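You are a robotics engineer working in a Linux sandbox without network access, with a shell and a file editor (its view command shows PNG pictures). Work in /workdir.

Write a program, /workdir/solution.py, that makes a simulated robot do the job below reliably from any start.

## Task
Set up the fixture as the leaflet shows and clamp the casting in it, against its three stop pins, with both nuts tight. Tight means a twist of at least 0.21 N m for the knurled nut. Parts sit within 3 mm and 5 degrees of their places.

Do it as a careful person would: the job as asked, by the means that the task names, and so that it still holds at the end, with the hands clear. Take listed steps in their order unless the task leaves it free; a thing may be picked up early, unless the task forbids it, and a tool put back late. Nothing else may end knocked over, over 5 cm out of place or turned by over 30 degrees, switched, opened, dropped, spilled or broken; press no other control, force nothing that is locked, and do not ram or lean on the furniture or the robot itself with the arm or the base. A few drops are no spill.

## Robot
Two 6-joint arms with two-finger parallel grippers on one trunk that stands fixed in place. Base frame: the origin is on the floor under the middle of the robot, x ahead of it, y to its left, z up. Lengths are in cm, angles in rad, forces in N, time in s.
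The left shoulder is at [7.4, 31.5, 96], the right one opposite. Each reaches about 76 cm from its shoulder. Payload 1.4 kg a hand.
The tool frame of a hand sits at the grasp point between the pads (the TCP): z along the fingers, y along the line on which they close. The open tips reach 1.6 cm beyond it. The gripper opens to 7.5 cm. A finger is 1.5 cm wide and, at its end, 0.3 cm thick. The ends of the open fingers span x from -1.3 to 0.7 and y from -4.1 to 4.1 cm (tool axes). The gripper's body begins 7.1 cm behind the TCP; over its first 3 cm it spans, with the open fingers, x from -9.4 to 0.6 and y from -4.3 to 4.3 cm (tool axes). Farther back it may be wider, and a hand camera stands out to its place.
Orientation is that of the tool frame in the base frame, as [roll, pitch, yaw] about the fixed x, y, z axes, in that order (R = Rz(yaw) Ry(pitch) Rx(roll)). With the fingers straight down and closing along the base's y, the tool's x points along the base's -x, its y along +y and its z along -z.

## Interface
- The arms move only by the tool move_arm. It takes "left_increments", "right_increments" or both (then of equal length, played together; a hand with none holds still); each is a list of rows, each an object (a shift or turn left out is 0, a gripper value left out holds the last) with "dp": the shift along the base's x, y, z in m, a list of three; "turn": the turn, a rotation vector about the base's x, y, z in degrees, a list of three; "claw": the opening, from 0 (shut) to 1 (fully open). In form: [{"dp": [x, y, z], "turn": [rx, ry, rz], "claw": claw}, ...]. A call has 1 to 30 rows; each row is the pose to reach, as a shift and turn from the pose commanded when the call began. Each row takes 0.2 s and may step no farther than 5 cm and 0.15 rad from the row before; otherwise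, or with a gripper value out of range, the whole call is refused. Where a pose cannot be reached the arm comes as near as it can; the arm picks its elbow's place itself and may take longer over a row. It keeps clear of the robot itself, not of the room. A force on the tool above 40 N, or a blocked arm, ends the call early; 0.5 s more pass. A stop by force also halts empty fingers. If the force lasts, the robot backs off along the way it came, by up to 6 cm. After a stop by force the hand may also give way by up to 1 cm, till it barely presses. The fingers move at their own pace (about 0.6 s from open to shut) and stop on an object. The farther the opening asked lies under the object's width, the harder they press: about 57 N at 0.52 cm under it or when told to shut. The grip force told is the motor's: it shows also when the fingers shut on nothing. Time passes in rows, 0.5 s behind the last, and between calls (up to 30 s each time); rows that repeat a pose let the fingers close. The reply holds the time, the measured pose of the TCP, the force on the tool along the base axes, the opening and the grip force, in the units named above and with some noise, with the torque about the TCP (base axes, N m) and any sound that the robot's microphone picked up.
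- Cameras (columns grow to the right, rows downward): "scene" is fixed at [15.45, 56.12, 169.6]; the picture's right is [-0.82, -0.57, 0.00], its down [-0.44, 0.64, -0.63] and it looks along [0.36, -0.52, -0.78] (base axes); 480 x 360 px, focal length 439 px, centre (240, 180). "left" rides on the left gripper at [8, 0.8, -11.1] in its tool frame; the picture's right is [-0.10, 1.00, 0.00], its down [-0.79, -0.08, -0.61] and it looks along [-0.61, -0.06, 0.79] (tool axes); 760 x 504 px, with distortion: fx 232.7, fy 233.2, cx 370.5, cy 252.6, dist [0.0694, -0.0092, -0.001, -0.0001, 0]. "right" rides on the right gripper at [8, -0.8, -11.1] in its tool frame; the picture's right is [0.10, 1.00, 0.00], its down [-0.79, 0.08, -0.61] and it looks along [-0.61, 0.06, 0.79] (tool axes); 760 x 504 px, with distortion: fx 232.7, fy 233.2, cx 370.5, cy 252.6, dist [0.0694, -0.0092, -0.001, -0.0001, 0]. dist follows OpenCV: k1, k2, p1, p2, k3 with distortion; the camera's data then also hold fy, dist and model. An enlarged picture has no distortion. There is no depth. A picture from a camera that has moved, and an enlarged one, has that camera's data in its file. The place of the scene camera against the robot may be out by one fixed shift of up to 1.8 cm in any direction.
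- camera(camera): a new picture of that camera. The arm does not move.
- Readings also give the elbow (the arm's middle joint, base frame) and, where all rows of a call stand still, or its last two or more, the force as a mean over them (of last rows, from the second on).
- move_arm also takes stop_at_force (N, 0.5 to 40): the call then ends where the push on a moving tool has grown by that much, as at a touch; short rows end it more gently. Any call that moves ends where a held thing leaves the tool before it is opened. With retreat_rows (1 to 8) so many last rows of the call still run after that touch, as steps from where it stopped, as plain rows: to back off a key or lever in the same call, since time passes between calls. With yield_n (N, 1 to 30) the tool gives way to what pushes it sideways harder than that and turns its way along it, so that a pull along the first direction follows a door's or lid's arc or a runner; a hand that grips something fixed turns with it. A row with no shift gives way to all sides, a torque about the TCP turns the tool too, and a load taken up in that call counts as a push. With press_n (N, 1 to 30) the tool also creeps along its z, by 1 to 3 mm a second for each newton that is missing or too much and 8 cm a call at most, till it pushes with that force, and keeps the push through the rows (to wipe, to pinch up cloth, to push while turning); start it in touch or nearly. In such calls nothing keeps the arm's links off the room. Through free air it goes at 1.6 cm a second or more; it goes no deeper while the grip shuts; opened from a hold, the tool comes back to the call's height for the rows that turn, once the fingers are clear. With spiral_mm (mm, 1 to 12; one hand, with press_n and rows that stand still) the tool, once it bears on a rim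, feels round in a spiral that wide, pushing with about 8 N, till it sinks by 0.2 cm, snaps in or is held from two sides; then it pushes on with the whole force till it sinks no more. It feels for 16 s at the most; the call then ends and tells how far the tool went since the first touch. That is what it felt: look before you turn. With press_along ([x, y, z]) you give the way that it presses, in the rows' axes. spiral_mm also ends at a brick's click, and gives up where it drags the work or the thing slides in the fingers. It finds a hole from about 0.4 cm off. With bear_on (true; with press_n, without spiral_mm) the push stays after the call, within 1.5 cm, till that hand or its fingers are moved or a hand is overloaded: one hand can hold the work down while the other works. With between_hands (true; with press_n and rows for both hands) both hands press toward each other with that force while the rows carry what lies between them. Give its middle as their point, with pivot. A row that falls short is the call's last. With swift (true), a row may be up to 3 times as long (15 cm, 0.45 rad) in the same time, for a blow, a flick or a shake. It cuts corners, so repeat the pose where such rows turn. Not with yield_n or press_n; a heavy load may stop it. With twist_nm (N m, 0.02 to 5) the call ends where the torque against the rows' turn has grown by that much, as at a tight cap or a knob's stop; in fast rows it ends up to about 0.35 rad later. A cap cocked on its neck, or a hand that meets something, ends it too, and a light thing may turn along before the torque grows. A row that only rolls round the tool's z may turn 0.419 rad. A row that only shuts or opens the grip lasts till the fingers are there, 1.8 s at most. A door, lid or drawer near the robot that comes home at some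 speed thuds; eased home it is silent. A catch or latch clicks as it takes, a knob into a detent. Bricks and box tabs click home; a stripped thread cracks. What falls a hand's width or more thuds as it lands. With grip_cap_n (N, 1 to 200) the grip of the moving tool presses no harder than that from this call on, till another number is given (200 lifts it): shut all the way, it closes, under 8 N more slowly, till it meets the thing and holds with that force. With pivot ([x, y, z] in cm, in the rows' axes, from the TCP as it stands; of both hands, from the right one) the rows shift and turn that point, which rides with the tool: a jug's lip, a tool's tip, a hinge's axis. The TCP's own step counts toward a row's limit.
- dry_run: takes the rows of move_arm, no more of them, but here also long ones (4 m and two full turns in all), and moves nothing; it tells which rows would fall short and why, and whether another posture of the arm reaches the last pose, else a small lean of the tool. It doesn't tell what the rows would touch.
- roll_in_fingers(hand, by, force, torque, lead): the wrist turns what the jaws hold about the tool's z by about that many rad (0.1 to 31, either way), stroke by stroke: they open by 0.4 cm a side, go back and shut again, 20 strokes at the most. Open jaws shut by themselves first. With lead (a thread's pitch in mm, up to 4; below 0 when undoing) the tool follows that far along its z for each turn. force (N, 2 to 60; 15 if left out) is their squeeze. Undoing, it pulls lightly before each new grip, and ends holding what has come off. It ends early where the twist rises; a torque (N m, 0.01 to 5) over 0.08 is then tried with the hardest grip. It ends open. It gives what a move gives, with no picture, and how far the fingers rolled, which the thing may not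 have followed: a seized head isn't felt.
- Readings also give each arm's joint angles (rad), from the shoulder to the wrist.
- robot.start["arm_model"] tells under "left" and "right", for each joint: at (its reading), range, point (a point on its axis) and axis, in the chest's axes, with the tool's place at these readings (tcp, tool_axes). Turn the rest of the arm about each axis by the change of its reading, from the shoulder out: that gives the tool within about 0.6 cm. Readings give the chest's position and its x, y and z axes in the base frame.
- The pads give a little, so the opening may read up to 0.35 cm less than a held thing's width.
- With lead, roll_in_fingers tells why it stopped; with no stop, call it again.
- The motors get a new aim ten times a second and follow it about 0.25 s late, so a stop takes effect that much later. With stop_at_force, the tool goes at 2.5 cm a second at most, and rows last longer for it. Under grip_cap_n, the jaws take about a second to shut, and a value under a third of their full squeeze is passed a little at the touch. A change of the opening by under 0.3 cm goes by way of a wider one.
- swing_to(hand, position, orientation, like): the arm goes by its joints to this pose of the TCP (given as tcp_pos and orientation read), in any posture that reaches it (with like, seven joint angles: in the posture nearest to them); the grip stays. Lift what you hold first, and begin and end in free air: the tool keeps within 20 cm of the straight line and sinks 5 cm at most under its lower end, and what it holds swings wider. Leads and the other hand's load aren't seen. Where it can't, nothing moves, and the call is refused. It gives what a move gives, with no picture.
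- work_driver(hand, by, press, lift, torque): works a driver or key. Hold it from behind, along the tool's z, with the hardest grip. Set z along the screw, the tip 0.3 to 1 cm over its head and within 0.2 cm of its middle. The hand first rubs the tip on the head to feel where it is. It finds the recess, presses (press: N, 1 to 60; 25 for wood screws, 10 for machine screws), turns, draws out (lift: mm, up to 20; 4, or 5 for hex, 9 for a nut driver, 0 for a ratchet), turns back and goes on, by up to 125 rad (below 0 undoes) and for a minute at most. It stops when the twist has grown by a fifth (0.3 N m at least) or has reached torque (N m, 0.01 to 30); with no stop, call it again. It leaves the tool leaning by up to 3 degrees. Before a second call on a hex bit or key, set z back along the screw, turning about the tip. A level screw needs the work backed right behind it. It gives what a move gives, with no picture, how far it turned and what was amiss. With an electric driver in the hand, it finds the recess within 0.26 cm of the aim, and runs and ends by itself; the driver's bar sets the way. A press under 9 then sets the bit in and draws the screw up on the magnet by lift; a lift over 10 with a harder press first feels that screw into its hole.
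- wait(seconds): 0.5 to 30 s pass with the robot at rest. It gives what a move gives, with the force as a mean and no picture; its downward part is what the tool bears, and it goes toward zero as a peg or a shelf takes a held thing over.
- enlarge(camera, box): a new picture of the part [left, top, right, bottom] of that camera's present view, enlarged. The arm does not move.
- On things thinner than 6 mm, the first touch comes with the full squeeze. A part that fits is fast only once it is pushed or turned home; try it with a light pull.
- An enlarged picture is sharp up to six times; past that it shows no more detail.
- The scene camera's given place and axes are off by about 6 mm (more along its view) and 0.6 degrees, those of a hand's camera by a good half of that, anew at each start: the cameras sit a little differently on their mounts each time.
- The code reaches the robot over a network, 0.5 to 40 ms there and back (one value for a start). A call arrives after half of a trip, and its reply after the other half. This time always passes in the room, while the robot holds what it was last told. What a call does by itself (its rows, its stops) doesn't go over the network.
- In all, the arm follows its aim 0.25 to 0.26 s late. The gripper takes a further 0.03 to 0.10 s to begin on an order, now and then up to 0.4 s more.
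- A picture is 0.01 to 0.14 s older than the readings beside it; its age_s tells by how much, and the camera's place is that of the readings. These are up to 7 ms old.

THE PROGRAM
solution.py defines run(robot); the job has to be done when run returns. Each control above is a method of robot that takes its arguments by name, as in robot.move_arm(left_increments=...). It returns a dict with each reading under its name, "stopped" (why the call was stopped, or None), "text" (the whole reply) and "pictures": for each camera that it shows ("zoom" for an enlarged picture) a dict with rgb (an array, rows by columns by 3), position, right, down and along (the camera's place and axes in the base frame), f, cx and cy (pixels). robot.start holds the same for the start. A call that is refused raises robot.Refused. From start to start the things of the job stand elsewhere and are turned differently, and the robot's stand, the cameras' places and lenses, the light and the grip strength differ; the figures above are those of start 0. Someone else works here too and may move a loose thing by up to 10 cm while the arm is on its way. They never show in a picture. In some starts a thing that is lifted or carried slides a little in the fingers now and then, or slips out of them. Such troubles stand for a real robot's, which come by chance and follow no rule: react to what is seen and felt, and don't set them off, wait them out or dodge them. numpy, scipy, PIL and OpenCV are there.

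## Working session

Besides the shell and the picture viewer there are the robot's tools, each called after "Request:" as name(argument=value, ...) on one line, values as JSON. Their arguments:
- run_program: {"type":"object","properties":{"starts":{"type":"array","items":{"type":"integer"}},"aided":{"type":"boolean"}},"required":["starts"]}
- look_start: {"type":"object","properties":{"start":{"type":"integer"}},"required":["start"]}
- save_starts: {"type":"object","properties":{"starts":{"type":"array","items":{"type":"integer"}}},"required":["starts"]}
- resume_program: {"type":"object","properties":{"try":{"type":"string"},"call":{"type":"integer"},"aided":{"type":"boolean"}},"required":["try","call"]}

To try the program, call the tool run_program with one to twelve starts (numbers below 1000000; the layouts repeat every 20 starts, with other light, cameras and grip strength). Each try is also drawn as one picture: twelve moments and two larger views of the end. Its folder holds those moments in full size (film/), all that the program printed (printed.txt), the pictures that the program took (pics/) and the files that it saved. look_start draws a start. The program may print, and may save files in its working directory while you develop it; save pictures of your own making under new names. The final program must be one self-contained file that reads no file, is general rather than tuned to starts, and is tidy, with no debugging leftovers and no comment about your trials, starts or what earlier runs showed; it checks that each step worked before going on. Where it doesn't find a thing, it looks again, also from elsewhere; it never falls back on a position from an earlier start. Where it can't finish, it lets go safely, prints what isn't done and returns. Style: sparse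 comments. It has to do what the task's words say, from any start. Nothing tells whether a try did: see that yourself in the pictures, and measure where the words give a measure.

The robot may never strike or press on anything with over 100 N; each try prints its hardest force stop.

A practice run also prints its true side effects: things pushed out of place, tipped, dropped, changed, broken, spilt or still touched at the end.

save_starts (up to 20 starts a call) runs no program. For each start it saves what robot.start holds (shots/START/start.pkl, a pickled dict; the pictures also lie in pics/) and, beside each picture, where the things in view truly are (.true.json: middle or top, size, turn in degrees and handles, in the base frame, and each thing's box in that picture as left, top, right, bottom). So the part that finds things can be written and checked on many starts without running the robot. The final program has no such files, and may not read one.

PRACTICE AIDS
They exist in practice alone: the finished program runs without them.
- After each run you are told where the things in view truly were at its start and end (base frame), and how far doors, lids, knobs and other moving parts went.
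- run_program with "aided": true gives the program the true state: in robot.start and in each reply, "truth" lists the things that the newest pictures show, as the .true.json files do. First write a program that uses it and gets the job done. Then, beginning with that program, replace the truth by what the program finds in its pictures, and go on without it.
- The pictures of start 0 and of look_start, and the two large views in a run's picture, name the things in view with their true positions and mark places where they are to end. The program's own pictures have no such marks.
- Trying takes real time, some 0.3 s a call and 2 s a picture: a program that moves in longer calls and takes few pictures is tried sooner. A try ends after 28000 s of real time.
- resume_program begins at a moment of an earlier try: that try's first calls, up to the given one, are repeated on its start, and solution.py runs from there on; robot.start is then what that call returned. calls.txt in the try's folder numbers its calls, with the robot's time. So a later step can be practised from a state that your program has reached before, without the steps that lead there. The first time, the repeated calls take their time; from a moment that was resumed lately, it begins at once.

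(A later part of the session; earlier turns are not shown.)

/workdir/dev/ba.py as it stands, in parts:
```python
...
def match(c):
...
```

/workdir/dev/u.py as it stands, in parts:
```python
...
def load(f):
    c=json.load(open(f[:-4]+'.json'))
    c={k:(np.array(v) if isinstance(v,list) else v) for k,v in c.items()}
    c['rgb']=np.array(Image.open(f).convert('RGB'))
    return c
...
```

```bash
cd /workdir; cat -n src/f_sight.py
```

```text
     1	# ---------------------------------------------------------------- what is where
     2	
     3	WORKPLACE = vec(48, 0, 76)
     4	VIEWPOINTS = [(42, 27, 96), (44, 14, 94), (40, 38, 94), (49, 22, 93), (35, 20, 96)]
     5	LOOKOUT = (28, 27, 100)
     6	
     7	
     8	def distinct(found, view, least):
     9	    """The best finds that do not overlap."""
    10	    things = []
    11	    for merit, thing in sorted(found, key=lambda entry: -entry[0]):
    12	        if merit > least and not any(thing.overlaps(other, view) for other in things):
    13	            things.append(thing)
    14	    return things
    15	
    16	
    17	class Cell:
    18	    """The two arms and all that is known about the bench."""
    19	
    20	    def __init__(self, robot):
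    21	        self.robot = robot
    22	        self.left, self.right = (Arm(robot, side, Pose(-WORKPLACE)) for side in ('left', 'right'))
    23	        self.left.other, self.right.other = self.right, self.left
    24	        self.studs = [Body(STUD, Pose((x, y, 0))) for x, y in STUDS]
    25	        self.bolts = [Body(BOLT, Pose((x, y, 0))) for x, y in BOLTS]
    26	        self.loose, self.placed, self.blocks, self.landmarks = [], [], [PLATE], list(self.studs)
    27	        self.holes = RINGS
    28	        self.scene, self.scene_pose = Camera(robot, 'scene'), None
    29	
    30	    def bodies(self, *but):
    31	        return [body for body in self.studs + self.bolts + self.placed + self.loose if not any(body is b for b in but)]
    32	
    33	    def screens(self, arm, *but):
    34	        """All that can hide something from a hand's camera."""
    35	        if arm.held:
    36	            arm.held.pose = arm.pose * arm.in_hand
    37	        hand = arm.hand()
    38	        hand.solids = hand.solids[:6]
    39	        return [hand] + self.bodies(*but) + [held for held in [arm.held] if held and held not in but]
    40	
    41	    def calibrate(self, arm, view):
    42	        """Finds from the fingers' outlines how the camera sits on the hand."""
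    43	        points, tangents = finger_edges(arm.width)
    44	        shifts = np.mgrid[-1:1:0.06, -1:1:0.06, -1.8:1.81:0.15].reshape(3, -1).T
    45	        scores = agreement(view, edge_field(view.tone, 2.5), points, tangents, -shifts @ arm.mount.R.T, arm.mount)
    46	
    47	        def model(values, _):
    48	            return points, tangents, arm.mount * Pose(values[:3], rot(values[3:])), None
    49	
    50	        fit = fit_edges(view, model, [0.3, 0.3, 0.6] + [0.004] * 3, reaches(7), np.r_[shifts[scores.argmax()], 0, 0, 0])
    51	        if fit.support > 0.6:
    52	            arm.mount = model(fit.values, None)[2]
    53	        view.pose = arm.pose * arm.mount
    54	        return fit.support > 0.6
    55	
    56	    def sight_plate(self, arm, view, search):
    57	        """Fits the camera's pose to what the view shows of the plate and of what stands on it."""
    58	        camera, screens = arm.pose * arm.mount, self.screens(arm)
    59	        root = np.linalg.cholesky(arm.doubt(camera)[1])
    60	        near = np.clip(view.on_plane(view.size / 2, 0)[0], -12, 12)
    61	        spacing = float(np.clip(6 / view.scale(near), 0.15, 0.4))
    62	
    63	        def model(values, frozen):
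    64	            pose = camera.moved(*np.split(root @ values, 2))
    65	            if not frozen:
    66	                points, tangents = PLATE.edges(pose.p, spacing, screens, 0.15)
    67	                curves = [(points[points[:, 2] == 0], tangents[points[:, 2] == 0])]
    68	                for body in self.landmarks:
    69	                    points, tangents = body.edges(pose.p, spacing, [s for s in screens if s is not body], 0.1)
    70	                    curves.append((body.pose(points[points[:, 2] > 0.1]), tangents[points[:, 2] > 0.1] @ body.pose.R.T))
    71	                frozen = joined(curves)
    72	            return *frozen, pose, frozen
    73	
    74	        start = np.zeros(6)
    75	        blur = norm(np.c_[np.eye(3), np.cross(np.eye(3), near - camera.p).T] @ root)
    76	        if search or blur > 0.35:
    77	            view.pose = camera
    78	            plate = spot_plate(view, ORIGIN, 6, range(-9, 10, 3))[1] if search else Pose()
    79	            rings, pixels = spot_rings(view, plate)
    80	            if len(rings) > 2:
    81	                start, blur = least_squares(
    82	                    lambda v: np.r_[(view.project(rings, camera.moved(*np.split(root @ v, 2))) - pixels).ravel()
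    83	                                    / (0.1 * view.scale(near)), 0.3 * v], start, loss='soft_l1').x, 0.12
    84	        fit = fit_edges(view, model, np.ones(6), reaches((0.15 + 2 * blur) * view.scale(near)), start, painted=True)
    85	        return Fit(root @ fit.values, root @ fit.spread @ root.T, fit.support * (fit.count > 40), fit.count)
    86	
    87	    def locate(self, arm, view):
    88	        """Corrects the arm's and the view's pose. More error is allowed for only if that fits clearly better."""
    89	        spread, fits = arm.spread.copy(), []
    90	        for slack, search, margin in ((0, False, -1), (0.6, False, 0.06), (0, True, 0.15),
    91	                                      (1.5, False, 0.15), (0, True, 0.15)):
    92	            arm.unsettle(slack)
    93	            fits.append(self.sight_plate(arm, view, search))
    94	            if fits[-1].support > max(0.53, fits[0].support + margin):
    95	                arm.correct(arm.pose * arm.mount, fits[-1].values, fits[-1].spread)
    96	                view.pose = arm.pose * arm.mount
    97	                return True
    98	        arm.spread = spread
    99	        return False
   100	
   101	    def take_viewpoint(self, arm, place, tilt=15):
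   102	        """Takes the open hand to a place, which is given for the left arm in the robot's frame."""
   103	        point = arm.base(vec(1, arm.sign, 1) * place)
   104	        if norm(arm.pose(PINCH) - point) > 2.5:
   105	            arm.travel(pinching(point, arm.facing(point), tilt), min(point[2] - 3, 17), OPENING)
   106	
   107	    def park(self, arm):
   108	        self.take_viewpoint(arm, LOOKOUT, 25)
   109	
   110	    def locate_from_afar(self, arm):
   111	        return self.locate(arm, arm.look(ORIGIN, 20))
   112	
   113	    def locate_from_above(self, arm):
   114	        point = vec(0, 0, 16)
   115	        arm.travel(pinching(point, arm.facing(point) / 2, 25), 15)
   116	        return self.locate(arm, arm.look(vec(-2, 0, 0), 26))
   117	
   118	    def find_plate(self, arm):
   119	        calibrated, guess = False, arm.base
   120	        for place in VIEWPOINTS:
   121	            self.take_viewpoint(arm, place)
   122	            calibrated = calibrated or self.calibrate(arm, arm.look(arm.pose(0.5 * Z), 6.5))
   123	            score, plate = spot_plate(arm.look(), ORIGIN, 12, range(-180, 180, 5))
   124	            arm.base = plate.inverse() * arm.base
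   125	            if score > 0.25 and calibrated and self.locate_from_above(arm):
   126	                return
   127	            arm.base = guess
   128	        raise Trouble(f'the {arm.side} hand does not find the plate')
   129	
   130	    def find_scene_camera(self):
   131	        """Finds from the plate where the scene camera truly stands."""
   132	        self.scene_pose = self.left.base * self.scene.first_pose
   133	        view = self.scene.view(self.scene_pose, ORIGIN, 24)
   134	        plate = Body(PLATE.solids, Pose(spot_plate(view, ORIGIN, 5, [0])[1].p))
   135	        fit = fit_body(view, plate, plate.pose.p, view.pose.R * vec(0.4, 0.4, 2), 0.012 * np.eye(3), [], 0.6)
   136	        if fit.support > 0.35:
   137	            self.scene_pose = fit.pose.inverse() * self.scene_pose
   138	
   139	    @property
   140	    def walls(self):
   141	        """The plate and the tray as far as they can hide something that lies beside them."""
   142	        return [Body(block.solids, block.pose.moved(-0.3 * Z)) for block in self.blocks]
   143	
   144	    def fit_thing(self, arm, view, thing, shift, lift, lean, *but):
   145	        """Fits a resting thing. A lying one is also tried to either side, as its gleam can pass for its edge."""
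   146	        if thing.pose.lean > 10:
   147	            lean = max(lean, 0.1)
   148	        screens = self.screens(arm, thing, *but) + (thing.cover or self.walls)
   149	
   150	        def fitted(pose, reach):
   151	            turns = pose.R * vec(lean, lean, 1e-4 if thing.kind.round else 0.08)
   152	            return fit_body(view, Body(thing.solids, pose), pose(Z * thing.kind.grip), np.diag([shift, shift, lift]),
   153	                            turns, screens, reach)
   154	
   155	        fits = [fitted(thing.pose, 0.25)]
   156	        if thing.pose.lean > 50 and 0.42 < fits[0].support < 0.78:
   157	            side = unit(np.cross(thing.pose.R[:, 2], view.pose.p - thing.middle))
   158	            fits += [fitted(fits[0].pose.moved(offset * side), 0.15) for offset in (-0.3, 0.3)]
   159	        best = max(fits, key=lambda fit: fit.support)
   160	        if best.support < 0.75 and not thing.kind.shows_in(view, best.pose):
   161	            best.support = 0.0
   162	        return best
   163	
   164	    def candidates(self, arm, view, kind, poses, half, step, lift, apart=1.0, others=(), known=()):
   165	        """Fits a kind at its likeliest poses in a view, but not on known bodies. Gives merits and things."""
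   166	        field, found, tried = edge_field(view.tone, 1.0), [], []
   167	        for pose in likely_poses(view, kind.solids, poses, half, step * max(1, kind.size / 4) ** 0.5, others):
   168	            thing = Thing(kind, pose)
   169	            middle = thing.middle
   170	            beyond = middle[None] + 3 * unit(middle - view.pose.p)
   171	            if (any(norm(middle - point) < apart and axis @ pose.R[:, 2] > 0.96 for point, axis in tried)
   172	                    or not kind.shows_in(view, pose)
   173	                    or any(body.hides(beyond, view.pose.p, 0.45)[0] for body in known)):
   174	                continue
   175	            tried.append((middle, pose.R[:, 2]))
   176	            fit = self.fit_thing(arm, view, thing, max(lift, 0.3), lift, 0.01 + 0.1 * (lift - 0.1))
   177	            thing.pose = fit.pose
   178	            if fit.support:
   179	                shown = 1 - share_hidden(thing.pose(kind.head), view.pose.p, self.walls)
   180	                slant = np.sin(2 * np.radians(fit.pose.lean)) ** 2
   181	                merit = fit.support * min(1, 0.3 + 1.5 * shown) + likeness(view, field, thing, others)
   182	                found.append((merit - 0.25 * slant, thing))
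   183	            if len(tried) > 7:
   184	                break
   185	        return found
   186	
   187	    def survey(self, arm):
   188	        """Notes the things on an arm's side of the plate that stand as they are supplied."""
   189	        self.take_viewpoint(arm, VIEWPOINTS[0])
   190	        self.locate_from_afar(arm)
   191	        middle, found = vec(-2, 30 * arm.sign, 0), []
   192	        view = arm.look(middle - vec(2.5, 0, 1), 22.5)
   193	        step = float(np.clip(2 / view.scale(middle), 0.08, 0.2))
   194	        for kind in SUPPLY[arm.side]:
   195	            for rest in kind.rests:
   196	                poses = [Pose(middle + rest * Z, yawed(turn)) for turn in kind.turns]
   197	                found += self.candidates(arm, view, kind, poses, 17, step, 0.1, others=[box_under(rest - 0.1)])
   198	        things = distinct(found, view, 0.95)
   199	        things = [thing for kind in SUPPLY[arm.side] for thing in [t for t in things if t.kind is kind][:kind.count]]
   200	        self.loose += sorted(things, key=lambda thing: (round(thing.pose.p[0] / 4), abs(thing.pose.p[1])))
   201	        pegs = np.array([thing.pose.p for thing in things if thing.kind.name in HOLES])
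   202	        if len(pegs):
   203	            self.holes = np.vstack([RINGS, pegs])
   204	            (x0, y0, _), (x1, y1, _) = pegs.min(0) - TRAY_RIM, pegs.max(0) + TRAY_RIM
   205	            self.blocks.append(Body([Prism(rectangle(x0, x1, y0, y1), BENCH, 0)], Pose()))
   206	
   207	    def find_again(self, arm, thing, within):
   208	        """Measures a loose thing from close by. Tells whether it is still there."""
   209	        kind = thing.kind
   210	        view = arm.look(thing.middle, kind.frame + within + 1.8)
   211	        poses = [thing.pose]
   212	        if within > 0.5:
   213	            poses = likely_poses(view, kind.solids, poses, within, 0.08, thing.cover)[:3]
   214	        fits = [self.fit_thing(arm, view, Thing(kind, pose), 0.5, 0.4, 0.025, thing) for pose in poses]
   215	        best = max(fits, key=lambda fit: fit.support, default=None)
   216	        if best is None or best.support < 0.42:
   217	            return False
   218	        thing.pose = best.pose
   219	        return True
   220	
   221	    def fit_held(self, arm, view, search=False):
   222	        """Measures how the held thing sits in the fingers. A search also finds it after a slide."""
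   223	        thing, tool = arm.held, arm.pose
   224	        thing.pose = tool * arm.in_hand
   225	        screens, pinch = self.screens(arm, thing), tool(PINCH)
   226	        sag = 0.06 if thing.kind is CASTING else 0.015
   227	
   228	        def fitted(pose, loose):
   229	            return fit_body(view, Body(thing.solids, pose), pinch, tool.R * vec(0.1 * loose, 0.07, 0.1 * loose),
   230	                            tool.R * vec(sag, 0.03 * loose, sag), screens, 0.1 + 0.08 * loose)
   231	
   232	        ray = unit(pinch - view.pose.p)
   233	        best = max((fitted(thing.pose.moved(depth * ray), 1) for depth in ((0, -0.35, 0.35) if search else (0,))),
   234	                   key=lambda fit: fit.support)
   235	        if search and best.support < 0.85 or best.support < 0.45:
   236	            field = edge_field(view.tone, max(0.05 * view.scale(pinch), 0.7))
   237	            shifts = np.mgrid[-1.2:1.21:0.08, 0:1, -1.2:1.21:0.08].reshape(3, -1).T @ tool.R.T
   238	            guesses = []
   239	            for turn in np.radians(range(-24, 25, 6)):
   240	                pose = thing.pose.turned_about(pinch, tool.R[:, 1] * turn)
   241	                points, tangents = Body(thing.solids, pose).edges(view.pose.p, thing.kind.size / 25, screens[:1])
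   242	                scores = agreement(view, field, pose(points), tangents @ pose.R.T, shifts)
   243	                guesses.append((scores.max(), pose.moved(shifts[scores.argmax()])))
   244	            for _, pose in sorted(guesses, key=lambda guess: -guess[0])[:2]:
   245	                fit = fitted(pose, 3)
   246	                fit.support -= 0.06 + 0.4 * norm(thing.pose.to(fit.pose)[3:])
   247	                best = max(best, fit, key=lambda fit: fit.support)
   248	        if best.support > 0.45:
   249	            thing.pose, arm.in_hand = best.pose, tool.inverse() * best.pose
   250	        return best.support > 0.45
   251	
```

```bash
cd /workdir; ls runs | tail -20; ls runs/043_start110; cat runs/043_start110/printed.txt; sed -n 660,800p runs/043_start110/calls.txt | cut -c1-200
```

```text
035_start100
035_start105
035_start109
035_start113
036_start101
036_start102
036_start103
036_start104
038_start103
039_start7
039_start8
040_start0
040_start2
041_start0
042_start2
042_start3
043_start106
043_start107
043_start108
043_start110
calls.txt
film.png
printed.txt
solution.py
near strap: the strap has slipped in the fingers.
near knurled nut: the knurled nut is not on its stud.
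near knurled nut: no knurled nut is found.
near knurled nut: no knurled nut is found.
near knurled nut: no knurled nut is found.
Not done: near knurled nut.
660 1178.6 s move_arm
661 1178.6 s enlarge
662 1183.5 s move_arm
663 1188.3 s move_arm
664 1193.3 s move_arm
665 1198.2 s move_arm
666 1203.1 s move_arm
667 1209.1 s move_arm
668 1212.2 s move_arm
669 1212.2 s enlarge
670 1216.0 s move_arm
671 1217.7 s move_arm
672 1222.4 s move_arm
673 1224.4 s move_arm
674 1225.4 s move_arm
675 1226.5 s move_arm
676 1228.1 s move_arm
677 1230.7 s move_arm
678 1230.7 s enlarge
679 1233.3 s move_arm
680 1234.9 s move_arm
681 1236.7 s move_arm
682 1237.5 s swing_to
683 1243.5 s move_arm
684 1243.5 s enlarge
685 1243.6 s enlarge
686 1243.7 s enlarge
687 1249.9 s move_arm
688 1250.0 s enlarge
689 1251.8 s move_arm
690 1251.8 s enlarge
691 1253.0 s move_arm
692 1253.9 s move_arm
693 1255.1 s move_arm
694 1256.7 s move_arm
695 1260.9 s move_arm
696 1260.9 s enlarge
697 1263.8 s move_arm
698 1263.8 s enlarge
699 1265.7 s move_arm
700 1266.7 s move_arm
701 1266.7 s enlarge
702 1268.6 s move_arm
703 1269.5 s move_arm
704 1269.6 s enlarge
705 1271.5 s move_arm
706 1272.4 s move_arm
707 1272.5 s enlarge
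708 1274.6 s move_arm
709 1275.6 s move_arm
710 1277.4 s move_arm
711 1278.3 s move_arm
712 1278.4 s enlarge
713 1284.7 s move_arm
714 1284.8 s enlarge
715 1287.8 s move_arm
716 1287.8 s enlarge
717 1290.7 s move_arm
718 1290.7 s enlarge
719 1294.2 s move_arm
720 1295.2 s move_arm
721 1296.1 s move_arm
722 1297.1 s move_arm
723 1298.1 s move_arm
724 1299.4 s move_arm
725 1301.4 s move_arm
726 1303.0 s move_arm
727 1309.0 s move_arm
728 1309.1 s enlarge
729 1310.5 s enlarge
730 1312.0 s enlarge
731 1312.0 s enlarge
732 1312.1 s enlarge
733 1317.0 s move_arm
734 1317.0 s enlarge
735 1318.1 s enlarge
736 1323.4 s move_arm
737 1323.4 s enlarge
738 1330.1 s move_arm
739 1330.2 s enlarge
740 1331.8 s enlarge
741 1340.8 s move_arm
742 1340.8 s enlarge
743 1348.2 s move_arm
744 1348.3 s enlarge
745 1349.9 s enlarge
746 1356.5 s move_arm
747 1356.5 s enlarge
748 1361.5 s move_arm
749 1361.6 s enlarge
750 1362.8 s enlarge
751 1367.4 s move_arm
752 1367.5 s enlarge
753 1373.8 s move_arm
754 1373.9 s enlarge
755 1375.1 s enlarge
756 1384.0 s move_arm
757 1384.0 s enlarge
758 1392.5 s move_arm
759 1392.5 s enlarge
760 1393.7 s enlarge
761 1400.8 s move_arm
762 1400.8 s enlarge
763 1402.1 s enlarge
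764 1408.9 s move_arm
765 1409.0 s enlarge
766 1410.4 s enlarge
767 1417.4 s enlarge
768 1423.0 s enlarge
769 1438.3 s enlarge
770 1445.8 s move_arm
771 1445.8 s enlarge
772 1446.7 s enlarge
773 1454.0 s enlarge
774 1461.4 s enlarge
775 1480.0 s enlarge
776 1491.8 s move_arm
777 1495.7 s move_arm
778 1495.7 s enlarge
779 1497.3 s enlarge
780 1502.0 s enlarge
781 1505.1 s enlarge
782 1519.6 s enlarge
783 1526.0 s move_arm
784 1529.5 s move_arm
785 1529.6 s enlarge
786 1530.6 s enlarge
787 1535.8 s enlarge
788 1541.8 s enlarge
789 1553.4 s enlarge
790 1562.1 s move_arm
791 1562.2 s enlarge
792 1563.5 s enlarge
793 1569.9 s enlarge
794 1578.8 s enlarge
795 1595.0 s enlarge
796 1604.0 s move_arm
797 1608.4 s move_arm
798 1608.4 s enlarge
799 1609.8 s enlarge
800 1612.6 s enlarge
```

```bash
cd /workdir; ls runs/*/log.pkl | wc -l; cat dev/nf4.py | head -60; python3 - <<'E'
import pickle,glob,numpy as np
np.set_printoptions(precision=2,suppress=True,linewidth=200)
for f in sorted(glob.glob('runs/03[0-9]*/log.pkl')):
    try: st,log=pickle.load(open(f,'rb'))
    except Exception as e: print(f,e); continue
    for i,(n,k,r) in enumerate(log):
        if n=='swing_to':
            s=k['hand'];prev=log[i-1][2] if i else st
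            j=i-1
            while j>=0 and s+'_joint angles' not in log[j][2]: j-=1
            prev=log[j][2] if j>=0 else st
            print(f[5:18],i,s,'dt %.1f'%(r['t']-prev['t']),'req-before',np.degrees(np.array(k['like'])-prev[s+'_joint angles'])[[0,1,3,4,5,6]],'after-before',np.degrees(np.array(r[s+'_joint angles'])-prev[s+'_joint angles'])[[0,1,3,4,5,6]])
E
```

```text
57
import sys,os;args=sys.argv[1:];sys.argv=sys.argv[:1]
exec(open('/workdir/dev/nutfit.py').read())
import pickle
np.set_printoptions(precision=3)
d='runs/'+args[0]
r=types.SimpleNamespace(start=pickle.load(open('/workdir/shots/%d/start.pkl'%(int(d.split('start')[1])%20),'rb')),Refused=Exception)
c=Job(r);arm=c.left;ch=arm.chain;ch.low[2]=0.05;ch.high+=.2;ch.stops=ch.stops+vec(-.2,.2)[:,None]
for n in map(int,args[1:]):
    v=load(d,n);tool=Pose(vec(52,0,76))*v.pose*arm.mount.inverse()
    q,m=ch.solve(tool,vec(-.5,.8,1.2,1.2,1.57,0),np.zeros(6));print(n,q,'%.3f'%m,'pinch',tool(PINCH)-vec(52,0,76),'tilt %.1f'%angle_between(tool.R[:,2],-Z))
030_start2/lo 0 left dt 0.8 req-before [ 0.02  0.02  0.01 -0.01 -0.02  0.  ] after-before [0.06 0.   0.   0.   0.   0.  ]
030_start2/lo 2 right dt 0.7 req-before [ 0.04 -0.02  0.01  0.03 -0.02 -0.  ] after-before [0. 0. 0. 0. 0. 0.]
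030_start2/lo 579 left dt 0.7 req-before [ 0.04 -0.34 -0.31  0.31  0.21  0.07] after-before [0.   0.   0.   0.23 0.   0.  ]
030_start2/lo 659 left dt 0.7 req-before [-0.06 -0.23  0.03  0.04  0.06 -0.02] after-before [ 0.    0.    0.11 -0.11  0.11  0.  ]
030_start3/lo 0 left dt 0.8 req-before [ 0.    0.01  0.   -0.01 -0.   -0.  ] after-before [0. 0. 0. 0. 0. 0.]
030_start3/lo 2 right dt 0.8 req-before [ 0.    0.03 -0.01 -0.03  0.    0.  ] after-before [0. 0. 0. 0. 0. 0.]
031_start1/lo 0 left dt 0.8 req-before [ 0.01 -0.01 -0.03 -0.02 -0.01  0.  ] after-before [0. 0. 0. 0. 0. 0.]
031_start1/lo 2 right dt 0.7 req-before [ 0.01 -0.01 -0.06 -0.05 -0.01  0.01] after-before [0. 0. 0. 0. 0. 0.]
031_start3/lo 0 left dt 0.8 req-before [ 0.    0.01  0.   -0.01 -0.   -0.  ] after-before [0. 0. 0. 0. 0. 0.]
031_start3/lo 2 right dt 0.8 req-before [ 0.    0.03 -0.01 -0.03  0.    0.  ] after-before [0. 0. 0. 0. 0. 0.]
031_start3/lo 702 left dt 0.7 req-before [-0.01 -0.02 -0.3  -0.01  0.13  0.26] after-before [ 0.    0.    0.11 -0.23  0.    0.  ]
031_start3/lo 816 left dt 0.8 req-before [-0.1  -0.26 -0.17  0.08 -0.04  0.02] after-before [ 0.11  0.   -0.52  0.52  0.    0.11]
032_start4/lo 0 left dt 0.8 req-before [ 0.03  0.01  0.01  0.   -0.02  0.  ] after-before [0.   0.   0.06 0.   0.   0.  ]
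032_start4/lo 2 right dt 0.7 req-before [-0.04 -0.03 -0.01  0.01  0.02 -0.01] after-before [0. 0. 0. 0. 0. 0.]
032_start6/lo 0 left dt 0.8 req-before [-0.02 -0.01 -0.01 -0.    0.02 -0.  ] after-before [-0.11  0.    0.    0.    0.    0.  ]
032_start6/lo 2 right dt 0.7 req-before [ 0.01  0.01 -0.02 -0.02 -0.    0.  ] after-before [0. 0. 0. 0. 0. 0.]
033_start7/lo 0 left dt 0.8 req-before [ 0.04 -0.03 -0.02  0.01 -0.02  0.01] after-before [0.11 0.   0.   0.   0.   0.  ]
033_start7/lo 2 right dt 0.7 req-before [-0.01  0.02  0.05  0.03  0.01 -0.01] after-before [0. 0. 0. 0. 0. 0.]
033_start8/lo 0 left dt 0.8 req-before [-0.01 -0.03 -0.03  0.01  0.01 -0.  ] after-before [-0.11  0.    0.    0.    0.    0.  ]
033_start8/lo 2 right dt 0.7 req-before [-0.03  0.01  0.02  0.01  0.01 -0.  ] after-before [0. 0. 0. 0. 0. 0.]
034_start10/l 0 left dt 0.8 req-before [-0.   -0.01  0.02  0.03  0.    0.  ] after-before [0. 0. 0. 0. 0. 0.]
034_start10/l 2 right dt 0.8 req-before [-0.02 -0.03  0.04  0.06  0.02 -0.01] after-before [0. 0. 0. 0. 0. 0.]
034_start11/l 0 left dt 0.8 req-before [-0.04  0.01  0.04  0.02  0.03 -0.01] after-before [0. 0. 0. 0. 0. 0.]
034_start11/l 2 right dt 0.7 req-before [ 0.01 -0.    0.    0.   -0.   -0.  ] after-before [0. 0. 0. 0. 0. 0.]
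034_start11/l 265 right dt 0.7 req-before [-0.04 -1.98 -1.61 -0.97 -0.93  0.44] after-before [ 0.   -0.92 -1.32 -0.52 -0.63  0.11]
034_start11/l 288 right dt 0.7 req-before [ 0.03 -2.14 -1.78 -1.36 -1.71  0.63] after-before [ 0.11 -1.49 -0.92 -1.09 -0.97  0.23]
035_start100/ 0 left dt 0.8 req-before [ 0.01  0.01 -0.01 -0.02 -0.   -0.  ] after-before [0. 0. 0. 0. 0. 0.]
035_start100/ 2 right dt 0.7 req-before [ 0.06 -0.01 -0.02 -0.01 -0.03  0.01] after-before [0. 0. 0. 0. 0. 0.]
035_start100/ 615 left dt 0.7 req-before [-0.32 -0.02 -0.53  0.4   0.01 -0.05] after-before [ 0.    0.   -0.11  0.11  0.    0.  ]
035_start100/ 722 left dt 0.7 req-before [-0.07 -0.32  0.14 -0.31 -0.09  0.01] after-before [ 0.23 -0.23  0.4  -0.52  0.11  0.  ]
035_start105/ 0 left dt 0.8 req-before [ 0.04  0.01  0.01 -0.   -0.03  0.  ] after-before [0.11 0.   0.   0.   0.   0.  ]
035_start105/ 2 right dt 0.7 req-before [-0.03  0.01 -0.05 -0.06  0.01  0.01] after-before [0. 0. 0. 0. 0. 0.]
035_start105/ 616 left dt 0.8 req-before [ 0.13 -0.18 -0.14 -0.07  0.33  0.17] after-before [ 0.    0.    0.   -0.11  0.    0.  ]
035_start105/ 721 left dt 0.7 req-before [-0.03 -0.21 -0.18 -0.02  0.16  0.09] after-before [-0.11  0.    0.29 -0.4   0.    0.  ]
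035_start109/ 0 left dt 0.8 req-before [-0.04  0.03  0.04  0.    0.02 -0.  ] after-before [0. 0. 0. 0. 0. 0.]
035_start109/ 2 right dt 0.7 req-before [ 0.02  0.02  0.01 -0.01 -0.01  0.  ] after-before [0. 0. 0. 0. 0. 0.]
035_start109/ 620 left dt 0.8 req-before [-0.07 -0.1  -0.63  0.31  0.06 -0.15] after-before [ 0.    0.11  0.    0.   -0.11 -0.11]
035_start109/ 705 left dt 0.8 req-before [-0.23  0.01 -0.12 -0.    0.05 -0.05] after-before [-0.23  0.17 -0.52  0.29  0.   -0.06]
035_start113/ 0 left dt 0.8 req-before [-0.07 -0.03  0.02  0.04  0.05 -0.01] after-before [-0.11  0.    0.    0.    0.    0.  ]
035_start113/ 2 right dt 0.8 req-before [ 0.02  0.03  0.   -0.02 -0.01  0.  ] after-before [0. 0. 0. 0. 0. 0.]
035_start113/ 595 left dt 0.8 req-before [-0.17 -0.15 -0.41  0.36 -0.22 -0.15] after-before [-0.11  0.   -0.4   0.57  0.    0.  ]
035_start113/ 687 left dt 0.7 req-before [-0.08 -0.12 -0.04  0.15  0.22 -0.03] after-before [-0.11  0.   -0.17  0.34  0.   -0.11]
038_start103/ 0 right dt 558.7 req-before [-40.23 -51.32  46.6  -16.92   1.26 -45.95] after-before [-40.22 -51.34  46.58 -16.9    1.26 -45.95]
038_start103/ 10 left dt 0.8 req-before [ 0.    0.05  0.02 -0.04 -0.    0.  ] after-before [0.11 0.   0.   0.   0.11 0.  ]
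039_start7/lo 0 left dt 0.8 req-before [ 0.04 -0.03 -0.02  0.01 -0.02  0.01] after-before [0.11 0.   0.   0.   0.   0.  ]
039_start7/lo 2 right dt 0.7 req-before [-0.01  0.02  0.05  0.03  0.01 -0.01] after-before [0. 0. 0. 0. 0. 0.]
039_start8/lo 0 left dt 0.8 req-before [-0.01 -0.03 -0.03  0.01  0.01 -0.  ] after-before [-0.11  0.    0.    0.    0.    0.  ]
039_start8/lo 2 right dt 0.8 req-before [-0.03  0.01  0.02  0.01  0.01 -0.  ] after-before [0. 0. 0. 0. 0. 0.]
```

```bash
cd /workdir; sed -n 560,662p runs/043_start110/calls.txt | awk '{printf "%s:%s:%s  ", $1,$2,substr($4,1,1)} END{print ""}'; grep -n "far knurled" -A400 runs/035_start100/dbg.txt | grep -E "travel|turn|STOPPED|STEP|grip" | cut -c1-220 | head -90
```

```text
560:898.9:m  561:900.5:m  562:905.2:m  563:905.2:e  564:908.5:m  565:908.6:e  566:911.1:m  567:912.0:m  568:913.0:m  569:914.0:m  570:915.0:m  571:916.0:m  572:917.0:m  573:917.9:m  574:918.9:m  575:919.9:m  576:921.0:m  577:922.0:m  578:924.1:m  579:925.3:m  580:926.3:m  581:926.3:e  582:928.7:m  583:929.9:m  584:931.5:m  585:931.5:e  586:939.3:m  587:939.3:e  588:939.4:e  589:939.4:e  590:946.6:m  591:946.7:e  592:948.8:m  593:948.8:e  594:949.9:m  595:950.9:m  596:951.8:m  597:952.8:m  598:953.8:m  599:954.9:m  600:956.5:m  601:961.9:m  602:961.9:e  603:964.6:m  604:964.6:e  605:966.6:m  606:967.6:m  607:967.6:e  608:969.8:m  609:970.8:m  610:971.7:m  611:971.7:e  612:975.5:m  613:975.5:e  614:979.7:m  615:984.4:m  616:989.3:m  617:994.1:m  618:998.6:m  619:1003.6:m  620:1008.5:m  621:1013.4:m  622:1018.3:m  623:1023.1:m  624:1026.2:m  625:1026.2:e  626:1030.6:m  627:1035.4:m  628:1039.9:m  629:1044.8:m  630:1049.7:m  631:1054.5:m  632:1059.2:m  633:1064.0:m  634:1068.5:m  635:1073.6:m  636:1075.8:m  637:1075.8:e  638:1080.8:m  639:1085.7:m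  640:1090.1:m  641:1095.0:m  642:1100.2:m  643:1105.0:m  644:1109.5:m  645:1114.4:m  646:1119.3:m  647:1124.0:m  648:1127.0:m  649:1127.0:e  650:1132.1:m  651:1136.8:m  652:1141.7:m  653:1146.5:m  654:1151.6:m  655:1156.5:m  656:1161.1:m  657:1165.8:m  658:1170.7:m  659:1175.5:m  660:1178.6:m  661:1178.6:e  662:1183.5:m  
559:482 STEP far knurled nut 787.1 1179.81
560-483   travel l [-0.15  0.03 -0.38  0.12  1.10 -0.12] elb 2.03 fr [-0.41  0.10 -0.21  0.18 -0.21 -0.23] [ 0.43  0.74  0.49  0.36  0.24  0.27]
562-487   travel l [ 0.22  0.08  0.18 -0.15 -0.44 -0.25] elb 2.35 fr [-0.50  0.02 -0.22  0.15 -0.31 -0.32] [ 0.38  0.70  0.49  0.38  0.20  0.24]
567-493   grip 0 2.92 57.3 [ 0.08 -0.05  0.04 -0.07 -0.26 -0.26]
569-495   travel l [ 0.04 -0.13  0.05  0.10 -0.39  0.00] elb 0.95 fr [-0.38 -0.00 -0.18 -0.08 -0.16 -0.28] [ 0.43  0.70  0.51  0.46  0.24  0.22]
594-515   turn 0.3 99.91 False 5.48 [-4.70  0.40 -0.20] 849.2
595-517   turn 0.3 99.92 False 5.44 [-9.00  1.30  0.60] 858.2
596-519   turn 0.3 99.67 False 5.41 [-8.00  0.60 -0.50] 867.1
597-521   turn 0.3 100.16 False 5.37 [-8.50  1.10  0.30] 876.0
598-523   turn 0.3 100.07 False 5.34 [-9.20  0.70  0.40] 884.9
601-527   turn 0.3 100.14 False 5.3 [-0.10 -2.10 -0.30] 897.4
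602-529   turn 0.3 100.06 False 5.27 [-7.90  0.90  0.30] 906.3
603-531   turn 0.3 100.25 False 5.23 [-9.30  1.00 -0.20] 915.2
604-533   turn 0.3 100.29 False 5.2 [-8.10  0.80  0.10] 924.0
605-535   turn 0.3 100.15 False 5.16 [-10.50   0.50  -0.30] 932.8
608-539   turn 0.3 100.04 False 5.13 [-5.20 -0.20 -0.50] 945.4
609-541   turn 0.3 99.87 False 5.09 [-9.60  0.80  0.30] 954.3
610-543   turn 0.3 99.71 False 5.06 [-11.10   0.70  -0.20] 963.2
611-545   turn 0.3 100.13 False 5.02 [-11.60   1.20   0.80] 971.9
612-547   turn 0.3 100.01 False 4.99 [-8.60  1.10 -0.90] 980.8
615-551   turn 0.3 99.88 False 4.95 [-8.20  1.20 -0.20] 992.9
616-553   turn 0.3 100.08 False 4.92 [-11.70   1.90   0.60] 1002.0
617-555   turn 0.3 100.06 False 4.88 [-8.20 -0.40 -0.30] 1010.9
618-557   turn 0.3 100.21 False 4.85 [-6.30 -0.80  0.50] 1019.8
619-559   turn 0.3 99.75 False 4.81 [-5.50 -0.80 -0.10] 1028.7
622-563   grip 0 2.84 56.9 [-0.00 -0.16  0.02 -0.34  0.10  0.32]
623-564   turn 0.55 44.86 False 4.8 [-5.30  1.00  0.00] 1045.1
624-566   grip 0 2.87 57.0 [-0.01 -0.04  0.02 -0.10 -0.03  0.12]
625-567   turn 0.55 44.86 False 4.78 [-4.80  1.00  0.30] 1057.1
626-569   grip 0 2.82 56.5 [-0.00 -0.15 -0.02 -0.49  0.06 -0.09]
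627-570   turn 0.55 44.85 False 4.77 [-5.30  1.10  0.60] 1070.3
628-572   grip 0 2.88 57.1 [ 0.00 -0.14  0.02 -0.36  0.06 -0.21]
629-573   turn 0.55 44.6 False 4.77 [-2.70  0.30  0.80] 1083.9
630-575   grip 0 2.85 56.8 [ 0.02 -0.10  0.01 -0.36  0.04  0.20]
631-576 STOPPED stopped in row 26 (left hand): the torque grew by the amount asked; the commanded pose is now the measured one
632-576   turn 0.55 38.49 True 4.77 [ 2.40 -0.60 -0.70] 1097.6
633-578   grip 0 2.84 56.5 [-0.00  0.02  0.01 -0.03  0.03  0.37]
634-579 STOPPED stopped in row 5 (left hand): the torque grew by the amount asked; the commanded pose is now the measured one
635-579   turn 0.35 5.24 True 4.77 [-2.90  2.10 -0.50] 1103.8
636-581   grip 0 2.87 57.2 [-0.03 -0.12  0.05 -0.02 -0.20  0.10]
637-582 STOPPED stopped in row 9 (left hand): the torque grew by the amount asked; the commanded pose is now the measured one
638-582   turn 0.55 9.73 True 4.77 [-1.50  1.30  0.20] 1110.4
639-584   grip 0 2.92 57.4 [ 0.00 -0.11 -0.03 -0.44  0.03  0.09]
640-585 STOPPED stopped in row 5 (left hand): the torque grew by the amount asked; the commanded pose is now the measured one
641-585   turn 0.35 5.78 True 4.77 [-0.60  0.10  0.60] 1115.6
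642-587   grip 0 2.85 57.1 [-0.01 -0.04  0.01 -0.02 -0.01 -0.04]
643-588 STOPPED stopped in row 8 (left hand): the torque grew by the amount asked; the commanded pose is now the measured one
644-588   turn 0.55 9.46 True 4.77 [ 1.00 -0.90  0.20] 1122.0
646-591   grip 0 2.88 57.0 [-0.03 -0.06 -0.02 -0.20  0.11 -0.06]
647-592 STOPPED stopped in row 6 (left hand): the torque grew by the amount asked; the commanded pose is now the measured one
648-592   turn 0.35 7.38 True 4.77 [-1.20  2.10 -0.10] 1129.1
649-594   grip 0 2.86 56.9 [-0.02 -0.17  0.01 -0.25 -0.05 -0.18]
650-595 STOPPED stopped in row 10 (left hand): the torque grew by the amount asked; the commanded pose is now the measured one
651-595   turn 0.55 11.57 True 4.77 [-1.10  0.60  0.40] 1135.5
652-597   grip 0 2.89 56.7 [-0.01 -0.01  0.03 -0.13 -0.01  0.12]
653-598 STOPPED stopped in row 7 (left hand): the torque grew by the amount asked; the commanded pose is now the measured one
654-598   turn 0.35 8.76 True 4.77 [-0.50 -0.20  0.90] 1141.9
655-600   grip 0 2.89 57.2 [ 0.01 -0.05 -0.01 -0.17  0.05  0.19]
656-601 STOPPED stopped in row 9 (left hand): the torque grew by the amount asked; the commanded pose is now the measured one
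657-601   turn 0.55 11.65 True 4.77 [-2.30  0.50  1.30] 1148.3
658-603   grip 0 2.88 57.5 [ 0.05 -0.01  0.00  0.01  0.12  0.24]
659-604 STOPPED stopped in row 8 (left hand): the torque grew by the amount asked; the commanded pose is now the measured one
660-604   turn 0.35 9.69 True 4.77 [-1.70  1.00  0.20] 1154.5
661-606   grip 0 2.9 57.1 [-0.00 -0.02 -0.13  0.28  0.34  0.02]
662-607 STOPPED stopped in row 3 (left hand): the torque grew by the amount asked; the commanded pose is now the measured one
663-607   turn 0.55 1.18 True 4.77 [-1.40  1.30  0.40] 1158.7
664-609   grip 0 2.9 56.8 [ 0.01 -0.11 -0.05 -0.21  0.02 -0.06]
665-610 STOPPED stopped in row 3 (left hand): the torque grew by the amount asked; the commanded pose is now the measured one
666-610   turn 0.35 1.6 True 4.77 [-3.40  2.30 -1.60] 1162.6
669-613   grip 4.6 4.58 0.0 [ 0.01  0.03 -0.04  0.09 -0.00  0.07]
671-614 STEP near knurled nut 1169.8 1857.48
673-617   travel l [-0.01 -0.20 -0.34 -0.16  0.61 -0.67] elb 2.02 fr [-0.28  0.16 -0.39  0.40 -0.08 -0.13] [ 0.30  0.87  0.65  0.38  0.52  0.40]
675-621   travel l [ 0.29  0.08  0.29  0.55 -0.49 -0.31] elb 1.65 fr [-0.28  0.08 -0.48  0.44 -0.08 -0.21] [ 0.30  0.83  0.59  0.34  0.52  0.37]
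682-629   grip 0 2.82 56.8 [ 0.06 -0.02  0.02 -0.03 -0.10  0.23]
684-631   travel l [ 0.05 -0.00 -0.09  0.05  0.01 -0.24] elb 0.93 fr [-0.21  0.01 -0.55  0.33 -0.08 -0.13] [ 0.34  0.85  0.54  0.39  0.35  0.32]
733-668   turn 0.3 139.73 False 5.49 [ 3.20 -0.90  0.40] 1257.1
734-670   turn 0.3 139.67 False 5.44 [-4.70  3.30  0.00] 1268.5
735-672   turn 0.3 139.8 False 5.39 [-4.40  4.20 -0.10] 1280.6
736-674   turn 0.3 139.69 False 5.35 [-4.60  3.50  0.00] 1292.2
737-676   turn 0.3 139.78 False 5.3 [-2.90  2.50  1.10] 1303.8
740-680   turn 0.3 139.67 False 5.19 [-3.10  2.50  0.50] 1318.6
741-682   turn 0.3 139.88 False 5.14 [-5.60  3.80 -1.70] 1330.2
742-684   turn 0.3 139.69 False 5.1 [-2.90  2.50  2.60] 1342.2
743-686   turn 0.3 139.47 False 5.05 [-1.30  0.80  2.90] 1353.1
744-688   turn 0.3 139.87 False 5.0 [-5.60  3.30  0.80] 1364.2
747-692   turn 0.3 139.8 False 4.86 [-5.30  4.10  0.00] 1379.5
748-694   turn 0.3 139.65 False 4.81 [-4.90  4.30  0.90] 1391.4
749-696   turn 0.3 139.78 False 4.77 [-5.00  4.30  0.90] 1403.2
752-700   turn 0.3 139.94 False 4.79 [-4.20  3.50  2.00] 1418.4
753-702   turn 0.3 139.89 False 4.77 [-4.90  2.70  0.80] 1430.1
```

```bash
cd /workdir; python3 - <<'E'
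import pickle,glob,re,collections
c=collections.Counter();ex={}
for f in sorted(glob.glob('runs/*/log.pkl')):
    try: st,log=pickle.load(open(f,'rb'))
    except Exception as e: continue
    for i,e in enumerate(log):
        try: n,k,r=e
        except: continue
        if n in('move_arm','swing_to'):
            for l in r.get('text','').split('\n'):
                if re.match(r'^(left_|right_|t:|chest)',l): continue
                key=(n,bool(r.get('stopped')),re.sub(r'[-\d.]+','#',l)[:300]);c[key]+=1;ex[key]=(f,i,l[:400])
for k,v in c.most_common(): print(v,k[:2],ex[k])
E
```

```text
9987 ('move_arm', False) ('runs/042_start3/log.pkl', 20, "left joints allow a turn about the tool's z of: [2.269, -2.269]")
2350 ('move_arm', False) ('runs/042_start3/log.pkl', 304, "right joints allow a turn about the tool's z of: [2.269, -2.269]")
68 ('move_arm', True) ('runs/035_start113/log.pkl', 680, "left joints allow a turn about the tool's z of: [2.443, -1.571]")
63 ('move_arm', True) ('runs/035_start113/log.pkl', 680, 'stopped in row 3 (left hand): the torque grew by the amount asked; the commanded pose is now the measured one')
38 ('move_arm', False) ('runs/039_start7/log.pkl', 503, 'heard: thud')
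28 ('move_arm', False) ('runs/042_start3/log.pkl', 197, 'right hand out of reach, approached as far as the arm can: row 4 (row 4: joint 4 at its end (1 is at the shoulder); short by 2.1 cm and 0.017 rad)')
12 ('move_arm', False) ('runs/040_start2/log.pkl', 227, 'the right forearm leant on something, up to 12 N')
9 ('move_arm', False) ('runs/040_start0/log.pkl', 221, "right hand out of reach, approached as far as the arm can: row 4 (row 4: the arm would meet the robot's body; short by 0.5 cm and 0.0 rad)")
5 ('move_arm', True) ('runs/022_start6/log.pkl', 537, 'stopped in row 10 (left hand): the held thing left the tool; the commanded pose is now the measured one')
4 ('move_arm', True) ('runs/042_start3/log.pkl', 138, "right joints allow a turn about the tool's z of: [2.094, -2.094]")
4 ('move_arm', True) ('runs/042_start3/log.pkl', 138, 'stopped in row 4 (right hand): the held thing left the tool; the commanded pose is now the measured one')
3 ('move_arm', False) ('runs/040_start0/log.pkl', 225, 'heard: thud, thud')
2 ('move_arm', False) ('runs/034_start11/log.pkl', 287, "right hand out of reach, approached as far as the arm can: row 1 (row 1: the arm can't take that pose from this posture; short by 0.0 cm and 0.105 rad)")
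1 ('move_arm', False) ('runs/010_start0/log.pkl', 289, 'heard: thud, thud, thud, thud')
1 ('move_arm', False) ('runs/022_start6/log.pkl', 548, 'left hand out of reach, approached as far as the arm can: row 1 (row 1: the arm is stretched; short by 0.9 cm and 0.017 rad)')
1 ('move_arm', False) ('runs/030_start3/log.pkl', 669, "left hand out of reach, approached as far as the arm can: row 1 (row 1: the arm can't take that pose from this posture; short by 0.0 cm and 0.052 rad)")
```

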